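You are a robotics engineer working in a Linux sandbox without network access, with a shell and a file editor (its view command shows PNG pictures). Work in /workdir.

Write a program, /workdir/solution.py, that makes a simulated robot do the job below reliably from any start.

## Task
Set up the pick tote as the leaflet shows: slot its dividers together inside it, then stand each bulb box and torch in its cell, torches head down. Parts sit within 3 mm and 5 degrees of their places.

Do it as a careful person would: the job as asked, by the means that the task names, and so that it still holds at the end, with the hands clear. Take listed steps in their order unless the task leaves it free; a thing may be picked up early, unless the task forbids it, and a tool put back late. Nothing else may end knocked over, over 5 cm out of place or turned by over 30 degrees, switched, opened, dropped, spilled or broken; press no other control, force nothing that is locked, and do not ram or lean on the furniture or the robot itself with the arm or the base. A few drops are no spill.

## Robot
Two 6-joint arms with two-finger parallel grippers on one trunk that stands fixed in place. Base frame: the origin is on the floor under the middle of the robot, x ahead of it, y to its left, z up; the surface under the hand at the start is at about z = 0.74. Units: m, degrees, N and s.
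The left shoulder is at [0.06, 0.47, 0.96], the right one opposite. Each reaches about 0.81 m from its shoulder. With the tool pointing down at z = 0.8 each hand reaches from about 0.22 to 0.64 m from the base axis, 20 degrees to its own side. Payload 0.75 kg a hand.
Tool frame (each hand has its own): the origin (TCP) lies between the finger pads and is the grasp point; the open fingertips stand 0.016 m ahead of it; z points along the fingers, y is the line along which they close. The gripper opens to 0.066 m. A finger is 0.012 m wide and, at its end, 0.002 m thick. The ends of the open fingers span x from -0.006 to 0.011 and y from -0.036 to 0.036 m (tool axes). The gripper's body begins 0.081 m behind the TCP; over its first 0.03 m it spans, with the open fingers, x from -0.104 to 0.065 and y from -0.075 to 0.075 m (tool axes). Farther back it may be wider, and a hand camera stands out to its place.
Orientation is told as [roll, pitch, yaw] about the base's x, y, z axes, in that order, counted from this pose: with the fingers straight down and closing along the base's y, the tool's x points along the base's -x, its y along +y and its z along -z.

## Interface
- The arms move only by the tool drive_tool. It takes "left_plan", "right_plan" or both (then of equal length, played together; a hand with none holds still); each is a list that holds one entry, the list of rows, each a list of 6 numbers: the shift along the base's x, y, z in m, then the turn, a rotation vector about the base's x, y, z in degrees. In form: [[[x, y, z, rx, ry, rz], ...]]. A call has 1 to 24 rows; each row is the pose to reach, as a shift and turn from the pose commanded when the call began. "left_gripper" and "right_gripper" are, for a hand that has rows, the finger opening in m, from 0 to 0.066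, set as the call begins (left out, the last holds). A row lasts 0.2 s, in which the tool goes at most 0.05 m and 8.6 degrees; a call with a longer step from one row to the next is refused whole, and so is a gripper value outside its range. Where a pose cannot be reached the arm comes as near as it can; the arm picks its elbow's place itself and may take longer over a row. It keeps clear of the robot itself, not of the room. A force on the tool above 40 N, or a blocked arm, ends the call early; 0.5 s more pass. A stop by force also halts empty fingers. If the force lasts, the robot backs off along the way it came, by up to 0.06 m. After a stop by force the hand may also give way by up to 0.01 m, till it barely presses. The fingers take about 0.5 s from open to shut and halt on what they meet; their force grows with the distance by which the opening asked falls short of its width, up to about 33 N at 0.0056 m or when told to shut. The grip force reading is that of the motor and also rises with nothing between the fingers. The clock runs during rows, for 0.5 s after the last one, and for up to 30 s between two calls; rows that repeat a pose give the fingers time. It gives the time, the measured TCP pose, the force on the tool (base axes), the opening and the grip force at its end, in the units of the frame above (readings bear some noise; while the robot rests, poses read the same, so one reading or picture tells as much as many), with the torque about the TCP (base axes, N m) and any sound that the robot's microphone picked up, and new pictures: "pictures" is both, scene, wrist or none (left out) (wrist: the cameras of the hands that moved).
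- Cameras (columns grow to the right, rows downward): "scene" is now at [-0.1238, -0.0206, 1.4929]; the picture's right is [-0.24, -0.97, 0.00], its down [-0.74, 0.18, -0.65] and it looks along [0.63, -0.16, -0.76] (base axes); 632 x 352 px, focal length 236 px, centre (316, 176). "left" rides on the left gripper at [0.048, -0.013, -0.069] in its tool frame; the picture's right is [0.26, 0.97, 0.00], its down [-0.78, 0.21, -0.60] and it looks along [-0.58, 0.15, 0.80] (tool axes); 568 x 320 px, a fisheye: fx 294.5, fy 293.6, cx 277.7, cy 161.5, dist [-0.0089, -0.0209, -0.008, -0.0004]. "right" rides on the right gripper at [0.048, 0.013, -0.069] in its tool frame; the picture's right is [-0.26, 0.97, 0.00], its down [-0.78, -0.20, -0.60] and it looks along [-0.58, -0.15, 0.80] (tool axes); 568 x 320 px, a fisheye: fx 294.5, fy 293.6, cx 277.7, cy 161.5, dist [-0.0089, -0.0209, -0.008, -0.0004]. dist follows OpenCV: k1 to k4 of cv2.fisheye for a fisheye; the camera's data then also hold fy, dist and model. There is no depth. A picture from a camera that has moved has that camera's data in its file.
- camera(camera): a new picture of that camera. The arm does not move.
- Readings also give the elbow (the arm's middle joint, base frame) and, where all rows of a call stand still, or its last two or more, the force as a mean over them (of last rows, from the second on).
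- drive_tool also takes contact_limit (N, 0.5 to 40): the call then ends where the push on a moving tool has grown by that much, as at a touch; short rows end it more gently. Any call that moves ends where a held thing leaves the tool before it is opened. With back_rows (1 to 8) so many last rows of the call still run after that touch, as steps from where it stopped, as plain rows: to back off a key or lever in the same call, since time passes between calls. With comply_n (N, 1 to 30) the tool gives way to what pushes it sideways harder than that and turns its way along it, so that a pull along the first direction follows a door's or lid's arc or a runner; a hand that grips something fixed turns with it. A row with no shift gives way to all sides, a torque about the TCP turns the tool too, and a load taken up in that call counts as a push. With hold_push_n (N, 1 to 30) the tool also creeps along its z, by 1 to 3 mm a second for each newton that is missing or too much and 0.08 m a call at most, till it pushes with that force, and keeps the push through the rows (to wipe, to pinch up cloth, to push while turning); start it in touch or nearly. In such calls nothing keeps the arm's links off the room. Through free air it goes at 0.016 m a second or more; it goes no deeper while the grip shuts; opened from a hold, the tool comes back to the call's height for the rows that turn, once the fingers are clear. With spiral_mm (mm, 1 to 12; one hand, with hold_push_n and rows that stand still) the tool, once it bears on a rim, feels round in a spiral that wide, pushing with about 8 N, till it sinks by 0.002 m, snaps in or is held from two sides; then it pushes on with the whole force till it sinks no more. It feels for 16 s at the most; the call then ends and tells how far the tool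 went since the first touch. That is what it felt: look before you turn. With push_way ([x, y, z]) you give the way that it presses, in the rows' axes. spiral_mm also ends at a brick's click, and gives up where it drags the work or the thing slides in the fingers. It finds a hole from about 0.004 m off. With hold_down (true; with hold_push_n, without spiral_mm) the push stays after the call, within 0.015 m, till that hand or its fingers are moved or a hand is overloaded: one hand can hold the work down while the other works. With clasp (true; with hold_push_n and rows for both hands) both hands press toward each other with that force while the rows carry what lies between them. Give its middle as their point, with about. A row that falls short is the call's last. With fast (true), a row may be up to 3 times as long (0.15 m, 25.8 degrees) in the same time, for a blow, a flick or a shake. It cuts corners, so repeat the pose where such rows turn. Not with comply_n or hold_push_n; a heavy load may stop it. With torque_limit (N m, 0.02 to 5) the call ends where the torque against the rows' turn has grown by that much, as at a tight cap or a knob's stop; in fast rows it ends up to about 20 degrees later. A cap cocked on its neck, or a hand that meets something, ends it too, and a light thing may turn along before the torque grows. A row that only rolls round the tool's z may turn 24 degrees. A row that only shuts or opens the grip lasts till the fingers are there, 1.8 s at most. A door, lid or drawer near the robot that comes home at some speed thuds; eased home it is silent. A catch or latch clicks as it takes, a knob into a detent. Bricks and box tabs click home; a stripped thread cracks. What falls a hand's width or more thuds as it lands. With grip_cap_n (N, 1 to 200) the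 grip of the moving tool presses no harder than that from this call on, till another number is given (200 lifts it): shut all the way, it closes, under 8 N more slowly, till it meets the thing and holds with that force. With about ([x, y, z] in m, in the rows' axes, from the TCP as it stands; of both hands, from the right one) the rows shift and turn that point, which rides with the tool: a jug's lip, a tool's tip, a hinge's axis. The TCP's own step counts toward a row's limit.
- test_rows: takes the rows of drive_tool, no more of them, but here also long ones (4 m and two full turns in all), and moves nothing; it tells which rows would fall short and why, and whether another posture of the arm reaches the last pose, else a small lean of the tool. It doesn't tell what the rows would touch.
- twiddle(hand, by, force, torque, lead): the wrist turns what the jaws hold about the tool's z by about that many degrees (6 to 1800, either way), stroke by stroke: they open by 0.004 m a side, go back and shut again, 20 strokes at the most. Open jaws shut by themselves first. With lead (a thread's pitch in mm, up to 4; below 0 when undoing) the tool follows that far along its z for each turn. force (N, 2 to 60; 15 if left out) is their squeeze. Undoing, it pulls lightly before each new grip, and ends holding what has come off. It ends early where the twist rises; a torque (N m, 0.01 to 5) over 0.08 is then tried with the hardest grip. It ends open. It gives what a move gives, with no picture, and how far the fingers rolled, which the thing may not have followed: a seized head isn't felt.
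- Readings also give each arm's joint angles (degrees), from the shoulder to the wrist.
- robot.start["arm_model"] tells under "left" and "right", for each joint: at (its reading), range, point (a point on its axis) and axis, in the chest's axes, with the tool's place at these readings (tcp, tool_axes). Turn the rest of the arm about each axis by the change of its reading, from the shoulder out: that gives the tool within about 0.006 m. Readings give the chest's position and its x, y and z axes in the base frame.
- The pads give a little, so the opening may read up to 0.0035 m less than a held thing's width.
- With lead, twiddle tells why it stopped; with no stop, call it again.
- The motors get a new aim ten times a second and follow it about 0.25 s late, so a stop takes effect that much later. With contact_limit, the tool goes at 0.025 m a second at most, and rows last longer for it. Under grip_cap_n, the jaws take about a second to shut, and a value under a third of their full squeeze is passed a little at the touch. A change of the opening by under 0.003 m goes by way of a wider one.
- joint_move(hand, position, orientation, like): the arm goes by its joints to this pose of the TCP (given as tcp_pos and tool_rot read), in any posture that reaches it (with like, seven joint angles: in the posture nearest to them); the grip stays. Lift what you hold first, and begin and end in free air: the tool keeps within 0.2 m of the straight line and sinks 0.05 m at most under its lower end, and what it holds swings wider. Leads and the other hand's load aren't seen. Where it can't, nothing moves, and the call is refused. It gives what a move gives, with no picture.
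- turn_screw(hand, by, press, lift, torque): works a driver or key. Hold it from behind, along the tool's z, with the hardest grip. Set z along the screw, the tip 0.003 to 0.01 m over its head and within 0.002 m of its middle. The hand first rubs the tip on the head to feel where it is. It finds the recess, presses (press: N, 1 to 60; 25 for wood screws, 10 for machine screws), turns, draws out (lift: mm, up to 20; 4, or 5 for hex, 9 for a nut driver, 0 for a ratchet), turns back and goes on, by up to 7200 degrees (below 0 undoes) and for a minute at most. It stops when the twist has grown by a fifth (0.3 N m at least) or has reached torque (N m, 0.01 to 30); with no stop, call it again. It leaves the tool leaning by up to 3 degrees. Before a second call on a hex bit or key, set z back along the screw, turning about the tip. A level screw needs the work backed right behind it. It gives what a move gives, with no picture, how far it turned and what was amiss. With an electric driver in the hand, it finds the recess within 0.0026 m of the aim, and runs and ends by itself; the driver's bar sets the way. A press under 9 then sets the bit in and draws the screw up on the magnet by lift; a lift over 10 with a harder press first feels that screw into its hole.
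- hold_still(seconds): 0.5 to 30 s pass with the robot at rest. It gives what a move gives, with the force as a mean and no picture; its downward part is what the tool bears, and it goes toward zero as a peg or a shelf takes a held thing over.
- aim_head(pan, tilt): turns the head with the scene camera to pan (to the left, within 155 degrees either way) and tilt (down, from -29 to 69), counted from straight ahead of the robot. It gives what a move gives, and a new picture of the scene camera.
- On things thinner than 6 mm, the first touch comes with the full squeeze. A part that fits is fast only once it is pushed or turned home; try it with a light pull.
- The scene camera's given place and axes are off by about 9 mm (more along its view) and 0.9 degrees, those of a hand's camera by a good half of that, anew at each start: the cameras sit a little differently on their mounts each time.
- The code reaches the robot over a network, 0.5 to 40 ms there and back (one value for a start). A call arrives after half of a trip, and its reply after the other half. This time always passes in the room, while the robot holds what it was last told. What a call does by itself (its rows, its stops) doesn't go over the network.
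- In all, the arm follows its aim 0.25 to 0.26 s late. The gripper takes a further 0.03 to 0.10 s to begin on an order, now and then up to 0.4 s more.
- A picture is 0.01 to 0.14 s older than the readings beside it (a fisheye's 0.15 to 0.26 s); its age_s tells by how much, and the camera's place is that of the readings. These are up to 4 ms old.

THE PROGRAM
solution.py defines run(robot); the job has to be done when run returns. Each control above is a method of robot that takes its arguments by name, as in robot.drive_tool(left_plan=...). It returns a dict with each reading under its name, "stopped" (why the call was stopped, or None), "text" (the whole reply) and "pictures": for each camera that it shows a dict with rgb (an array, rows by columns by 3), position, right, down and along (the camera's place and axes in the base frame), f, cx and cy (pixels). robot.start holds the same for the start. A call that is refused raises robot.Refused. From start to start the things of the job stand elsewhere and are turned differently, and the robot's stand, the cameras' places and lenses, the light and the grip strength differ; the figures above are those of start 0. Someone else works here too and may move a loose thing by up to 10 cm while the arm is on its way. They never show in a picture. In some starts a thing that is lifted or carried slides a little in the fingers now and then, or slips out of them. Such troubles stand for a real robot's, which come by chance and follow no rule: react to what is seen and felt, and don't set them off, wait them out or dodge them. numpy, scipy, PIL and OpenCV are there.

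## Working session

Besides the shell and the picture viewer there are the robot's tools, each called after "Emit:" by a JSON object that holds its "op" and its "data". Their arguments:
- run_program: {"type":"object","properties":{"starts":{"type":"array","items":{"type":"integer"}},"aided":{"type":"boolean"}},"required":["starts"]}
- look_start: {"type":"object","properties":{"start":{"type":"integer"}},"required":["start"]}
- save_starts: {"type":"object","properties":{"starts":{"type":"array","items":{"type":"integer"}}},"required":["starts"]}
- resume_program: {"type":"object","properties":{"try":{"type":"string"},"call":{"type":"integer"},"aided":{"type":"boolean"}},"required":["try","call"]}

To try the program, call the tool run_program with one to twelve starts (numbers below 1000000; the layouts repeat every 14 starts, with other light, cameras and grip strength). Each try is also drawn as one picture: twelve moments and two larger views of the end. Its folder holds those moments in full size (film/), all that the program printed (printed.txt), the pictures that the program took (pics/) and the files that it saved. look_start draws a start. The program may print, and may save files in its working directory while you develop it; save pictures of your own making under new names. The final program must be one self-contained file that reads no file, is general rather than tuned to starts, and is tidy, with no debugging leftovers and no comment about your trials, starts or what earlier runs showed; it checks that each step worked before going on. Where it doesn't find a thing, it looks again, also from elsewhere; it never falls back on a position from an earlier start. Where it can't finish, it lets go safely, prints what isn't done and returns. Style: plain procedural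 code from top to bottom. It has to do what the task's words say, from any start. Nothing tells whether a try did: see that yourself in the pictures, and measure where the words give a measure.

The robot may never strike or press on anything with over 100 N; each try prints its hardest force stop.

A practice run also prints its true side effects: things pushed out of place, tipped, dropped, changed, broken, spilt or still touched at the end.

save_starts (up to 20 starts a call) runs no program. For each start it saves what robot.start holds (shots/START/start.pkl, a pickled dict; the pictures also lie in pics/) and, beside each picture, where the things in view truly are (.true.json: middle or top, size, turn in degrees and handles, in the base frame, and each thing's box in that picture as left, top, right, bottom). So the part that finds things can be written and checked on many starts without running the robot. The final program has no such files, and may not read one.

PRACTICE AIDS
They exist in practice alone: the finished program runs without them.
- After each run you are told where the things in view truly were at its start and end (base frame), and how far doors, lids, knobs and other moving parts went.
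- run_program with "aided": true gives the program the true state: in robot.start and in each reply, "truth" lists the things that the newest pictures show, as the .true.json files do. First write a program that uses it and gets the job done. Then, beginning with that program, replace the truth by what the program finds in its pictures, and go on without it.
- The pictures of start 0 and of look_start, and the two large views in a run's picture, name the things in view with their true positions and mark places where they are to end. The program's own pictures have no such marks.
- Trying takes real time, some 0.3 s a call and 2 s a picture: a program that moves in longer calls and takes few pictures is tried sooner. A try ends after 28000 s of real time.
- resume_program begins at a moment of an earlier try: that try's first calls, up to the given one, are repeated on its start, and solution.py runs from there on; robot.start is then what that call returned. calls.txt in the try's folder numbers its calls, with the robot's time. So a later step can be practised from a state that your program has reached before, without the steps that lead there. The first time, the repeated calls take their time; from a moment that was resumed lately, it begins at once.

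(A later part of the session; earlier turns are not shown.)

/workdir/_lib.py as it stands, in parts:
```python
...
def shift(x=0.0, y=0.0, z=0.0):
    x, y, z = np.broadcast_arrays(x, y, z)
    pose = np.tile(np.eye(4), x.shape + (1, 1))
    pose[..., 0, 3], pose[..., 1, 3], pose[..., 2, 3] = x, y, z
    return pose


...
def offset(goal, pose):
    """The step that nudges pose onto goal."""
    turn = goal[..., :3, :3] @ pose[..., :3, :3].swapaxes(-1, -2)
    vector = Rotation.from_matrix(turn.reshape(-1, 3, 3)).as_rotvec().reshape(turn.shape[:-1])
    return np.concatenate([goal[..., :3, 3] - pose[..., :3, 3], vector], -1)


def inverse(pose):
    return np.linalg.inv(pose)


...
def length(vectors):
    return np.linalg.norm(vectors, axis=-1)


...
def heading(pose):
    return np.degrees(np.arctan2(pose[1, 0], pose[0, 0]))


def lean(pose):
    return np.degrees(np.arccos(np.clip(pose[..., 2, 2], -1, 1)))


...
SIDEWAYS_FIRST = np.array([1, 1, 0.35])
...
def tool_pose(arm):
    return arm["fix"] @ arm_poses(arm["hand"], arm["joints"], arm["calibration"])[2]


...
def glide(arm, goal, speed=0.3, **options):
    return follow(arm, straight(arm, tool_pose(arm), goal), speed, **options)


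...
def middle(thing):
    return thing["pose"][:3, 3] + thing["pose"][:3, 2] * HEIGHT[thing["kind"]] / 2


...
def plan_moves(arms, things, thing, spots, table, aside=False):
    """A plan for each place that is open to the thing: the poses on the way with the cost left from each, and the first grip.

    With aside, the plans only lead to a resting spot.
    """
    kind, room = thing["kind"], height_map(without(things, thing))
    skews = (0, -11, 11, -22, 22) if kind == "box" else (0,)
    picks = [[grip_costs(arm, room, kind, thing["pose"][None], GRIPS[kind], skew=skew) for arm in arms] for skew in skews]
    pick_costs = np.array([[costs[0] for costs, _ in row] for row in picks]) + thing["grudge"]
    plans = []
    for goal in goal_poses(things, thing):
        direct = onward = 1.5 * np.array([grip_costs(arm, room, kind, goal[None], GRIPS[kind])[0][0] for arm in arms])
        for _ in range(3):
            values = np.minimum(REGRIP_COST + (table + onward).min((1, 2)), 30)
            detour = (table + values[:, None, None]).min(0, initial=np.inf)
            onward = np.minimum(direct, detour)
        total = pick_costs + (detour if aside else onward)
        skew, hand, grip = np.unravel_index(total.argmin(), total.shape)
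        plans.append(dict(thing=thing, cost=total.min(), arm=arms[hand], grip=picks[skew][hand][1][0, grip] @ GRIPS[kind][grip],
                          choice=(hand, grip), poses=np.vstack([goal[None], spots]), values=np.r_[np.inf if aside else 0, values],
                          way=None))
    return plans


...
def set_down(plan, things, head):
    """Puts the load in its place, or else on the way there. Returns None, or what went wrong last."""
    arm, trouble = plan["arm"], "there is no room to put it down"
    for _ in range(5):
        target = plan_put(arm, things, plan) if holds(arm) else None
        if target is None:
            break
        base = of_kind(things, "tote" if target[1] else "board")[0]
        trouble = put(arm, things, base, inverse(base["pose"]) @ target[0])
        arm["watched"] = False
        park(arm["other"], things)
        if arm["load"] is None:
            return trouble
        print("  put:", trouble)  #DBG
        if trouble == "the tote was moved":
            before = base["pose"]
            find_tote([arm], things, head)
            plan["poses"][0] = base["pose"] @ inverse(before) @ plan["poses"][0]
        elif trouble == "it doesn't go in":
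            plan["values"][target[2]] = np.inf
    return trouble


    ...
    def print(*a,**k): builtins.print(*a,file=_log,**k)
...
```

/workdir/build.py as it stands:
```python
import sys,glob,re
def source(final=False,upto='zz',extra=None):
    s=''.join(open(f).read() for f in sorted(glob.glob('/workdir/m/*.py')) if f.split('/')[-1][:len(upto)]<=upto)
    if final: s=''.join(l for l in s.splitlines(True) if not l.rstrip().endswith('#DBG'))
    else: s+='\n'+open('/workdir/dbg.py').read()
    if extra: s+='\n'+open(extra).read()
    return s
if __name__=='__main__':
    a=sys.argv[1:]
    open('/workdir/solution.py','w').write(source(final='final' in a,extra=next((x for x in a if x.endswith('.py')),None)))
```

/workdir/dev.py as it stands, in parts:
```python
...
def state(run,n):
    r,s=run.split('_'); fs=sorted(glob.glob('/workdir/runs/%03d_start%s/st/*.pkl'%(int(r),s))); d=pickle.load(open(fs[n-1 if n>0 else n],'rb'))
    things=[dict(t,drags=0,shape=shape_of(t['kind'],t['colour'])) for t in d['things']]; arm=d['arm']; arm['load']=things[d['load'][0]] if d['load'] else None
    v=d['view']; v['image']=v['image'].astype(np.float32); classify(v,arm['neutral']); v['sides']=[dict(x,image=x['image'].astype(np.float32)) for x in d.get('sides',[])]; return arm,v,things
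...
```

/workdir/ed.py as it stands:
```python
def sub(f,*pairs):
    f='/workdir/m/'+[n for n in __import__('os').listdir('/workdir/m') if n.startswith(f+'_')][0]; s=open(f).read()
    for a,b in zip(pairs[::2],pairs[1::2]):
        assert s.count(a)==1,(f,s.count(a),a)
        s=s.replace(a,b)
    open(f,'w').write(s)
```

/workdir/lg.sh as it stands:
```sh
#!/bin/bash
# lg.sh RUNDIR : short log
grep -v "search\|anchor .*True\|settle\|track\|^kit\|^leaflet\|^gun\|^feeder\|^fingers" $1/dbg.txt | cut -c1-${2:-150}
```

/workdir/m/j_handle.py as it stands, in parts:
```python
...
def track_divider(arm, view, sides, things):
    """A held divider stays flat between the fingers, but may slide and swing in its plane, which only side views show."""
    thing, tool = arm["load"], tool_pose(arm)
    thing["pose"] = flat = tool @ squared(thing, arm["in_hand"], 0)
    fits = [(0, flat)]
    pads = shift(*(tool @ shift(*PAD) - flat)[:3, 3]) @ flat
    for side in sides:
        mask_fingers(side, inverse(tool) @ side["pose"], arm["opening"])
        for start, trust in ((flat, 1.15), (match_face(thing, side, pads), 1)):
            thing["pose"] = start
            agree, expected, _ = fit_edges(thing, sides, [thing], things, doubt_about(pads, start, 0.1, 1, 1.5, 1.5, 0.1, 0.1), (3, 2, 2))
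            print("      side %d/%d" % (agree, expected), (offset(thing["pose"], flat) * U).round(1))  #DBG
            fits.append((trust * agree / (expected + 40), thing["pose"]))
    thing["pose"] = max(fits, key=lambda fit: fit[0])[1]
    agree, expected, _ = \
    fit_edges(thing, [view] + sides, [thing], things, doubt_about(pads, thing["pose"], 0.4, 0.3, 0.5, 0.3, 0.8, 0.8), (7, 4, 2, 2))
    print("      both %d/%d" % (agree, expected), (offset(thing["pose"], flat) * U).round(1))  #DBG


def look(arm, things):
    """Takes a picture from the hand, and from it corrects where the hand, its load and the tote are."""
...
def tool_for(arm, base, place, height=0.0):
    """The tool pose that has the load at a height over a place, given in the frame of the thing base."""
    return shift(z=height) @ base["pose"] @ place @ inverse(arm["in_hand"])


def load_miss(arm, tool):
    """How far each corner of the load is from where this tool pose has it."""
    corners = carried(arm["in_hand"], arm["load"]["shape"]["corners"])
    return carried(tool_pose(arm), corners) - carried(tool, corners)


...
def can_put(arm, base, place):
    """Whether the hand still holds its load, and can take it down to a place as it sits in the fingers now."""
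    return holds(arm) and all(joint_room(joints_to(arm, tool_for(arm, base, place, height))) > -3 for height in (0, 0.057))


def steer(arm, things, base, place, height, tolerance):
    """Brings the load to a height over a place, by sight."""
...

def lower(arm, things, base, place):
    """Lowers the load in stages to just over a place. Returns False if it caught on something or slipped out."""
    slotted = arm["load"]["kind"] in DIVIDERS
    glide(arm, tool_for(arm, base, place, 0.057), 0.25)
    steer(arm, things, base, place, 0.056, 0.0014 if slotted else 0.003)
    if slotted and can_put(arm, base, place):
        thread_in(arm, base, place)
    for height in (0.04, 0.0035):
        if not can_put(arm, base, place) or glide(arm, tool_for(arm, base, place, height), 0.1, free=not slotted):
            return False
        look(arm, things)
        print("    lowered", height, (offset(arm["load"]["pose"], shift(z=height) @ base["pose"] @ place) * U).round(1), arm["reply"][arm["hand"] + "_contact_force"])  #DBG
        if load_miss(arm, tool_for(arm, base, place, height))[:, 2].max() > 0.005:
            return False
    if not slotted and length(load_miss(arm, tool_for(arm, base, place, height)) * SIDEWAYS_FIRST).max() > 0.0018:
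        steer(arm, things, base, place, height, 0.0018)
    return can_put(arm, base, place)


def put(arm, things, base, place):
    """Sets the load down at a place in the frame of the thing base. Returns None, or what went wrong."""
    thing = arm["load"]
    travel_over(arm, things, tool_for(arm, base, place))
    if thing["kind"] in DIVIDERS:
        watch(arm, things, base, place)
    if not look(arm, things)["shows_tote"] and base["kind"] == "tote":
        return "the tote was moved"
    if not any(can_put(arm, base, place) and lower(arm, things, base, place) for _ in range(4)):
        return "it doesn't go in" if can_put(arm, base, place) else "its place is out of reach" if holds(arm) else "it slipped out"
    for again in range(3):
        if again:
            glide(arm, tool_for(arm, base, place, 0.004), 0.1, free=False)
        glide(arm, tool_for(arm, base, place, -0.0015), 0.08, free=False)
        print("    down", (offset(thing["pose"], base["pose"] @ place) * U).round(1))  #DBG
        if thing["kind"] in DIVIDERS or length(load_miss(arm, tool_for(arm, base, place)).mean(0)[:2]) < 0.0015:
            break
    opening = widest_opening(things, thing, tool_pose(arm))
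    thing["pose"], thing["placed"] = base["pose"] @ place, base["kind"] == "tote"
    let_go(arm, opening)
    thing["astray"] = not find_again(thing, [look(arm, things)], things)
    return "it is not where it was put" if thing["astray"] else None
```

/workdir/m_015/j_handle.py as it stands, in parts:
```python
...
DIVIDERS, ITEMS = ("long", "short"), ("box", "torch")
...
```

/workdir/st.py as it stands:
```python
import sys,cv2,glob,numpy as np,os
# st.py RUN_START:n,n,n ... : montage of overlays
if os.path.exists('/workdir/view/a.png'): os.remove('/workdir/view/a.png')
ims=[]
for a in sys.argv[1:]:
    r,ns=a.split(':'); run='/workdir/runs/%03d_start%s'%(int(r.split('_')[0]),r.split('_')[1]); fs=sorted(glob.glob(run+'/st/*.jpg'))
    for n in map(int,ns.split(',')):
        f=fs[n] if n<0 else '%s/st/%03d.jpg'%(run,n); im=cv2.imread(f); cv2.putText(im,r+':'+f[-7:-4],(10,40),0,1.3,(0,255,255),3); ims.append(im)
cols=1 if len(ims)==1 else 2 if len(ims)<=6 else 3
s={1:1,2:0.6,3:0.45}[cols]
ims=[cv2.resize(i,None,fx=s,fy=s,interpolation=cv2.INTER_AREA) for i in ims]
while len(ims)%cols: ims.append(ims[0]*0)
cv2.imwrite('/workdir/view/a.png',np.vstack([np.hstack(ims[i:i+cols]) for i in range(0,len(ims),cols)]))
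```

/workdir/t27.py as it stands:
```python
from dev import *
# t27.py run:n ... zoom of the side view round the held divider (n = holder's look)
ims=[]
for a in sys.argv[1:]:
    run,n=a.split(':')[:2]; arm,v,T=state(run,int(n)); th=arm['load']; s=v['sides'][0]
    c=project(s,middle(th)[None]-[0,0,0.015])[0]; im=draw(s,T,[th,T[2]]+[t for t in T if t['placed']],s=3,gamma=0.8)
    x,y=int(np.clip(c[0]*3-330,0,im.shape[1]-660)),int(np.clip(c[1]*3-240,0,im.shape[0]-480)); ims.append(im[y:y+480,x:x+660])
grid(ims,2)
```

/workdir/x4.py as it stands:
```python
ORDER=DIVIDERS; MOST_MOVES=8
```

```bash
cd /workdir; python3 - <<'E'
from ed import sub
sub('j','''    fits = [(0, flat)]''','''    fits = [(0.3, flat)]''')
s=open('/workdir/m/j_handle.py').read()
a=s.index('def lower(arm'); b=s.index('def put(arm')
s=s[:a]+'''def thread_in(arm, base, place):
    """Lowers a divider past the rim and the ribs in short steps, and works it sideways where it rests on them."""
    lead = np.zeros(3)
    for height in (0.0525, 0.0485, 0.0445, 0.04):
        tool = tool_for(arm, base, place, height)
        for _ in range(5):
            stopped = glide(arm, shift(*lead) @ tool, 0.1, free=False)
            miss = load_miss(arm, tool)
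            print("      thread", height, (miss.mean(0) * 1e3).round(1), "%.1f" % (1e3 * length(miss * SIDEWAYS_FIRST).max()), arm["reply"][arm["hand"] + "_contact_force"])  #DBG
            if stopped or length(miss * SIDEWAYS_FIRST).max() < (0.0012 if height > 0.045 else 0.0018):
                break
            lead = np.clip(lead - 0.4 * miss.mean(0) * [1, 1, 0], -0.002, 0.002)
        if stopped or miss[:, 2].mean() > 0.0035:
            return "caught"
    return None


def lower(arm, things, base, place):
    """Lowers the load in stages to just over a place. Returns False if it caught on something or slipped out."""
    slotted = arm["load"]["kind"] in DIVIDERS
    glide(arm, tool_for(arm, base, place, 0.057), 0.25)
    steer(arm, things, base, place, 0.056, 0.0016 if slotted else 0.003)
    for height in (0.04, 0.0035):
        if not can_put(arm, base, place):
            return False
        if slotted and base["kind"] == "tote" and height > 0.01:
            stopped = thread_in(arm, base, place)
        else:
            stopped = glide(arm, tool_for(arm, base, place, height), 0.1, free=not slotted)
        look(arm, things)
        print("    lowered", height, (offset(arm["load"]["pose"], shift(z=height) @ base["pose"] @ place) * U).round(1), arm["reply"][arm["hand"] + "_contact_force"])  #DBG
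        if stopped or load_miss(arm, tool_for(arm, base, place, height))[:, 2].max() > 0.005:
            return False
    if not slotted and length(load_miss(arm, tool_for(arm, base, place, height)) * SIDEWAYS_FIRST).max() > 0.0018:
        steer(arm, things, base, place, height, 0.0018)
    return can_put(arm, base, place)


'''+s[b:]
open('/workdir/m/j_handle.py','w').write(s)
sub('i','''choice=(hand, grip), poses=np.vstack([goal[None], spots]), values=np.r_[np.inf if aside else 0, values],
                          way=None))''','''choice=(hand, grip), way=None, poses=np.vstack([goal[None], spots, thing["pose"][None]]),
                          values=np.r_[np.inf if aside else 0, values, 40]))''',
'''    With aside, the plans only lead to a resting spot.''','''    The last resort is to put it back. With aside, the plans only lead to a resting spot.''')
sub('k','''    arm, trouble = plan["arm"], "there is no room to put it down"
    for _ in range(5):''','''    arm, trouble = plan["arm"], None
    for _ in range(6):''','''        trouble = put(arm, things, base, inverse(base["pose"]) @ target[0])
''','''        earlier, trouble = trouble, put(arm, things, base, inverse(base["pose"]) @ target[0])
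''','''        if arm["load"] is None:
            return trouble
''','''        if arm["load"] is None:
            return trouble or earlier
''','''            plan["values"][target[2]] = np.inf
    return trouble''','''            plan["values"][target[2]] = np.inf
    return trouble or "there is no room to put it down"''')
E
bash lg.sh runs/016_start20 130 | grep -n "PLAN\|DONE\|STOP" | tail -22; bash lg.sh runs/016_start17 130 | grep -n "PLAN\|DONE\|STOP\|put:\|CHECK" | cut -c1-120
```

```text
110:PLAN blue bulb box [0.61 0.02 0.76] lean 89 left cost 8.9 tilt 50 slant -0.00 [0.  0.1 0. ]
122:PLAN blue bulb box [0.61 0.02 0.76] lean 89 left cost 8.7 tilt 50 slant 0.00 [0.  0.1 0. ]
134:PLAN blue bulb box [0.61 0.02 0.76] lean 89 left cost 8.7 tilt 50 slant -0.00 [0.  0.1 0. ]
146:PLAN blue bulb box [0.61 0.02 0.76] lean 89 left cost 8.7 tilt 50 slant -0.00 [0.  0.1 0. ]
158:PLAN orange bulb box [0.4  0.16 0.75] lean 0 left cost 1.9 tilt 11 slant -0.00 None
180:DONE None False misfit 9.00
181:PLAN blue bulb box [ 0.32 -0.37  0.75] lean 0 right cost 0.0 tilt 0 slant -0.00 None
203:DONE None True misfit 0.75
204:PLAN purple bulb box [ 0.44 -0.64  0.74] lean 0 right cost 0.0 tilt 0 slant -0.00 None
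228:DONE None True misfit 0.24
229:PLAN orange bulb box [ 0.35 -0.06  0.75] lean 0 right cost 0.0 tilt 0 slant 0.00 None
251:DONE None True misfit 0.41
252:PLAN red torch [ 0.64 -0.53  0.76] lean 94 right cost 3.9 tilt 19 slant 0.05 None
277:DONE None False misfit 9.00
278:PLAN red torch [ 0.38 -0.37  0.77] lean 94 right cost 1.1 tilt 46 slant -0.00 None
300:DONE None True misfit 0.08
301:PLAN green torch [ 0.58 -0.28  0.75] lean 0 right cost 0.0 tilt 0 slant 0.00 None
323:DONE None True misfit 0.26
324:PLAN green torch [ 0.54 -0.48  0.75] lean 0 right cost 0.0 tilt 0 slant 0.00 None
346:DONE None True misfit 0.24
347:PLAN red torch [ 0.52 -0.57  0.75] lean 0 right cost 0.0 tilt 0 slant 0.00 None
369:DONE None True misfit 0.19
2:PLAN long divider [ 0.34 -0.01  0.75] lean 0 right cost 0.1 tilt 16 slant -0.00 None
24:DONE None True misfit 0.03
25:PLAN short divider [0.53 0.19 0.75] lean 0 left cost 1.8 tilt 0 slant 0.00 None
47:DONE None False misfit 9.00
48:PLAN short divider [0.38 0.19 0.75] lean 0 left cost 1.0 tilt 32 slant 0.00 None
70:DONE None True misfit 0.16
71:PLAN short divider [0.45 0.19 0.75] lean 0 left cost 0.1 tilt 16 slant 0.00 None
93:DONE None True misfit 0.10
94:PLAN short divider [ 0.34 -0.01  0.75] lean 0 right cost 0.0 tilt 0 slant 0.00 None
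116:DONE None True misfit 0.04
117:PLAN purple bulb box [ 0.59 -0.11  0.76] lean 82 right cost 4.9 tilt 19 slant 0.02 None
140:DONE None False misfit 9.00
141:PLAN orange bulb box [0.5  0.35 0.75] lean 0 left cost 1.8 tilt 54 slant -0.00 None
175:DONE None True misfit 0.07
176:PLAN purple bulb box [ 0.35 -0.45  0.76] lean 88 right cost 1.7 tilt 46 slant 0.00 None
199:DONE None True misfit 0.32
200:PLAN blue bulb box [ 0.49 -0.23  0.75] lean 0 right cost 0.8 tilt 29 slant -0.00 None
260:  put: it doesn't go in
282:DONE None False misfit 9.00
283:PLAN blue bulb box [0.62 0.12 0.74] lean 0 left cost 0.9 tilt 36 slant 0.00 None
326:  put: it doesn't go in
351:DONE None False misfit 9.00
352:PLAN blue bulb box [ 0.33 -0.1   0.75] lean 0 right cost 0.8 tilt 29 slant 0.00 None
397:  put: it doesn't go in
421:DONE None False misfit 9.00
422:PLAN blue bulb box [ 0.35 -0.18  0.75] lean 0 right cost 0.8 tilt 29 slant -0.00 None
432:  put: the tote was moved
448:DONE None True misfit 0.37
449:PLAN blue bulb box [0.33 0.06 0.75] lean 0 left cost 0.6 tilt 29 slant 0.00 None
452:DONE something was moved False misfit 9.00
458:PLAN blue bulb box [0.26 0.06 0.77] lean 90 left cost 1.8 tilt 18 slant -0.00 None
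483:DONE None True misfit 0.91
484:PLAN blue bulb box [0.5  0.04 0.75] lean 0 left cost 0.7 tilt 35 slant 0.00 None
506:DONE None True misfit 0.89
507:PLAN blue bulb box [0.5  0.05 0.75] lean 0 left cost 0.7 tilt 36 slant -0.00 None
529:DONE None True misfit 0.37
530:PLAN green torch [ 0.64 -0.31  0.76] lean 94 right cost 4.0 tilt 31 slant 0.11 None
560:DONE None False misfit 9.00
561:PLAN red torch [ 0.47 -0.45  0.76] lean 93 right cost 1.7 tilt 34 slant -0.17 None
586:DONE None True misfit 0.37
587:PLAN green torch [ 0.41 -0.5   0.76] lean 94 right cost 1.1 tilt 46 slant -0.02 None
609:DONE None True misfit 0.30
610:PLAN green torch [ 0.4  -0.38  0.75] lean 0 right cost 0.0 tilt 0 slant 0.00 None
644:DONE None True misfit 1.31
645:PLAN green torch [ 0.43 -0.07  0.75] lean 0 right cost 0.0 tilt 0 slant 0.00 None
681:DONE None True misfit 0.36
682:PLAN red torch [ 0.38 -0.29  0.75] lean 0 right cost 0.0 tilt 0 slant 0.00 None
704:DONE None True misfit 0.17
711:CHECK long divider False misfit 0.12
712:CHECK short divider False misfit 0.17
713:CHECK short divider False misfit 0.28
714:CHECK short divider False misfit 0.04
715:CHECK blue bulb box False misfit 0.20
716:CHECK orange bulb box False misfit 2.32
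717:CHECK purple bulb box False misfit 1.58
718:CHECK red torch False misfit 0.22
719:CHECK green torch False misfit 0.30
720:CHECK green torch False misfit 0.40
721:CHECK red torch False misfit 0.33
722:CHECK blue bulb box False misfit 0.14
723:PLAN orange bulb box [ 0.49 -0.06  0.75] lean 0 right cost 2.1 tilt 11 slant -0.00 None
752:DONE None True misfit 1.03
753:PLAN orange bulb box [ 0.5  -0.07  0.75] lean 0 right cost 1.0 tilt 24 slant 0.00 None
775:DONE None True misfit 0.33
776:PLAN purple bulb box [ 0.49 -0.13  0.75] lean 0 right cost 0.8 tilt 0 slant -0.00 None
798:DONE None True misfit 0.31
805:CHECK long divider False misfit 0.10
806:CHECK short divider False misfit 0.16
807:CHECK short divider False misfit 0.14
808:CHECK short divider False misfit 0.19
809:CHECK blue bulb box False misfit 0.24
810:CHECK orange bulb box False misfit 0.46
811:CHECK purple bulb box False misfit 0.39
812:CHECK red torch False misfit 0.31
813:CHECK green torch False misfit 0.21
814:CHECK green torch False misfit 0.29
815:CHECK red torch False misfit 0.31
816:CHECK blue bulb box False misfit 0.10
```

```bash
cd /workdir; bash lg.sh runs/016_start17 120 | sed -n '200,236p;283,305p' | grep -v "tote [0-9]"; cat > t33.py <<'E'
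from dev import *
# t33.py run n.. : truth of items near the load / tote
run=sys.argv[1]
for n in map(int,sys.argv[2:]):
    arm,v,T=state(run,n); ld=arm['load']
    print(n,'est',ld and (ld['colour'],(middle(ld)*1e3).round(1),round(lean(ld['pose']),1)),'tote',(T[2]['pose'][:2,3]*1e3).round(1),round(heading(T[2]['pose']),1),'board',(T[1]['pose'][:2,3]*1e3).round(1))
    for t in v.get('truth') or []:
        if ('box' in t['name'] or 'torch' in t['name'] or t['name']=='pick tote') and length(np.array(t['centre'][:2])-(middle(ld)[:2] if ld else tool_pose(arm)[:2,3]))<0.13: print('    ',t['name'],t['centre'],t['yaw'],t['tilt'])
E
```

```text
PLAN blue bulb box [ 0.49 -0.23  0.75] lean 0 right cost 0.8 tilt 29 slant -0.00 None
  look 67 right t=594 [ 11.  19.  95.  36.  62. -87.] w 0.0658
  look 68 right t=598 [ 11.  22.  97.  37.  58. -89.] w 0.0619
   gripped 0.0409 32.8 [-0.1 -0.3 -0.5 -0.2  0.   0.1]
  look 69 right t=609 [ 15.  17.  84.  32.  72. -75.] w 0.0409
  look 70 right t=614 [ 39.  49.  25.  25. 100. -41.] w 0.0409
  look 71 right t=627 [ 39.  51.  42.  27.  70. -54.] w 0.0409
   anchor right blur 2.6 [(77, 167)] [ 0.18 -0.04  0.34  0.02  0.02 -0.04] False
    steer [-5.1 -7.3  1.3 -6.5  0.2  0.2] 9.1
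  look 72 right t=635 [ 37.  48.  51.  35.  63. -62.] w 0.0409
   anchor right blur 2.6 [(65, 131)] [ 0.25 -0.11  0.41 -0.03 -0.01  0.01] False
    steer [ 1.7 -0.4  0.2 -0.  -0.4  0.3] 1.9
  look 73 right t=639 [ 37.  49.  53.  36.  60. -64.] w 0.0409
   anchor right blur 2.6 [(66, 156)] [ 0.28 -0.21  0.46  0.02 -0.02 -0.  ] False
    lowered 0.04 [ 0.5 -0.9  1.5  0.1 -0.1 -0.2] [-1.3, 0.4, 5.4]
  look 74 right t=643 [ 38.  50.  54.  39.  55. -67.] w 0.0409
   anchor right blur 2.6 [(59, 139)] [ 0.16 -0.11  0.54 -0.    0.02  0.01] False
    lowered 0.0035 [ 1.1  5.3 28.6 -6.6 -1.6 -0.3] [-0.1, 5.2, 14.9]
  look 75 right t=653 [ 35.  46.  61.  49.  55. -75.] w 0.0409
    steer [ 1.1 -1.2  0.2  0.1  0.2 -0.1] 2.1
  look 76 right t=656 [ 35.  47.  62.  51.  53. -78.] w 0.0409
    lowered 0.04 [-2.8  2.1 -1.3  0.1  0.5  0.3] [2.2, 1.7, 5.1]
  look 77 right t=661 [ 36.  48.  62.  55.  50. -82.] w 0.0409
   anchor right blur 2.6 [(52, 104)] [-0.03  0.18  0.31 -0.04 -0.    0.02] False
    lowered 0.0035 [-0.1 18.1 29.8  4.8 -0.8 -0.4] [1.5, 8.8, 14.8]
  look 78 right t=669 [ 36.  47.  58.  46.  56. -73.] w 0.0409
PLAN blue bulb box [0.62 0.12 0.74] lean 0 left cost 0.9 tilt 36 slant 0.00 None
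  look 90 left t=746 [-33.  39.  65.   1.  41.   1.] w 0.0658
  look 91 left t=749 [-33.  42.  68.   1.  34.   0.] w 0.0619
   gripped 0.0409 32.6 [-0.2 -0.3  0.8 -0.1 -0.  -0.2]
  look 92 left t=761 [-34.  49.  32.   1.  64.  -0.] w 0.0409
   anchor left blur 2.6 [(0, 0)] [0. 0. 0. 0. 0. 0.] False
  look 93 left t=766 [-39.  51.  27. -26.  80.  51.] w 0.0409
  look 94 left t=770 [-39.  50.  48. -30.  62.  61.] w 0.0409
   anchor left blur 2.6 [(58, 116)] [ 0.38  0.06  0.13 -0.05 -0.    0.05] False
    steer [ 0.8 -1.4  0.6 -0.1  0.1  0.1] 1.7
  look 95 left t=774 [-39.  50.  49. -31.  60.  63.] w 0.0409
   anchor left blur 2.6 [(55, 125)] [ 0.23  0.    0.18 -0.03 -0.    0.06] False
    lowered 0.04 [ 3.4 -4.2  9.8 -0.2 -0.3  0.8] [6.4, -5.0, 9.6]
  look 96 left t=778 [-39.  50.  50. -31.  61.  63.] w 0.0409
   anchor left blur 2.6 [(50, 116)] [ 0.31  0.    0.2  -0.05  0.    0.07] False
    steer [-1.3  0.9 -3.7  0.4  0.2 -0.2] 2.1
```

```bash
cd /workdir; OMP_NUM_THREADS=1 python3 t33.py 16_17 69 70 71 73 74 76 77 94 95; python3 st.py 16_17:70,73,76,94
```

```text
69 est ('blue', array([ 487.6, -229.2,  948.4]), np.float64(0.3)) tote [463.6 -13. ] 0.8 board [438.4 -13. ]
     candle bulb box [0.489, -0.247, 0.948] -95.0 0
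     fridge bulb box [0.498, -0.115, 0.8] 180.0 0
70 est ('blue', array([439.6, -27.1, 957.9]), np.float64(12.9)) tote [463.6 -13. ] 0.7 board [438.4 -13. ]
     candle bulb box [0.444, -0.045, 0.959] -89.0 13
     oven bulb box [0.497, -0.058, 0.8] -90.0 0
     fridge bulb box [0.498, -0.115, 0.8] 180.0 0
     pick tote [0.466, -0.03, 0.777] -90.0 0
71 est ('blue', array([487.3,  21.2, 857. ]), np.float64(0.5)) tote [463.9 -13.1] 0.8 board [438.4 -13. ]
     candle bulb box [0.492, -0.018, 0.863] -91.0 30
     oven bulb box [0.5, -0.074, 0.805] -91.0 17
     pick tote [0.468, -0.038, 0.777] -91.0 0
73 est ('blue', array([492.4,  16.7, 841.5]), np.float64(0.5)) tote [463.9 -13.1] 0.8 board [438.4 -13. ]
     candle bulb box [0.498, -0.015, 0.845] -91.0 23
     oven bulb box [0.5, -0.074, 0.804] -91.0 13
     pick tote [0.468, -0.039, 0.777] -91.0 0
74 est ('blue', array([491.2,  33.6, 830.9]), np.float64(3.3)) tote [463.9 -13.1] 0.8 board [438.4 -13. ]
     candle bulb box [0.497, -0.005, 0.838] -92.0 33
     oven bulb box [0.5, -0.069, 0.802] -90.0 6
     pick tote [0.468, -0.039, 0.777] -91.0 0
76 est ('blue', array([489.4,  17.9, 839.2]), np.float64(0.5)) tote [463.9 -13.1] 0.8 board [438.4 -13. ]
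     candle bulb box [0.495, -0.014, 0.843] -90.0 27
     oven bulb box [0.498, -0.075, 0.804] -90.0 13
     pick tote [0.468, -0.041, 0.777] -91.0 0
77 est ('blue', array([491.1,  31.8, 829.2]), np.float64(3.0)) tote [463.9 -13.1] 0.8 board [438.4 -13. ]
     candle bulb box [0.496, -0.006, 0.836] -92.0 36
     oven bulb box [0.498, -0.071, 0.803] -91.0 8
     pick tote [0.468, -0.042, 0.777] -91.0 0
94 est ('blue', array([492.8,  14.4, 857.2]), np.float64(0.3)) tote [463.9 -13.1] 0.8 board [438.4 -13. ]
     candle bulb box [0.498, -0.002, 0.857] 90.0 0
     oven bulb box [0.492, -0.08, 0.8] -91.0 0
     pick tote [0.467, -0.057, 0.777] -91.0 0
95 est ('blue', array([495. ,  11.2, 850.2]), np.float64(1.3)) tote [463.9 -13.1] 0.8 board [438.4 -13. ]
     candle bulb box [0.5, -0.005, 0.85] 91.0 0
     oven bulb box [0.492, -0.08, 0.8] -91.0 0
     pick tote [0.468, -0.057, 0.777] -91.0 0
```

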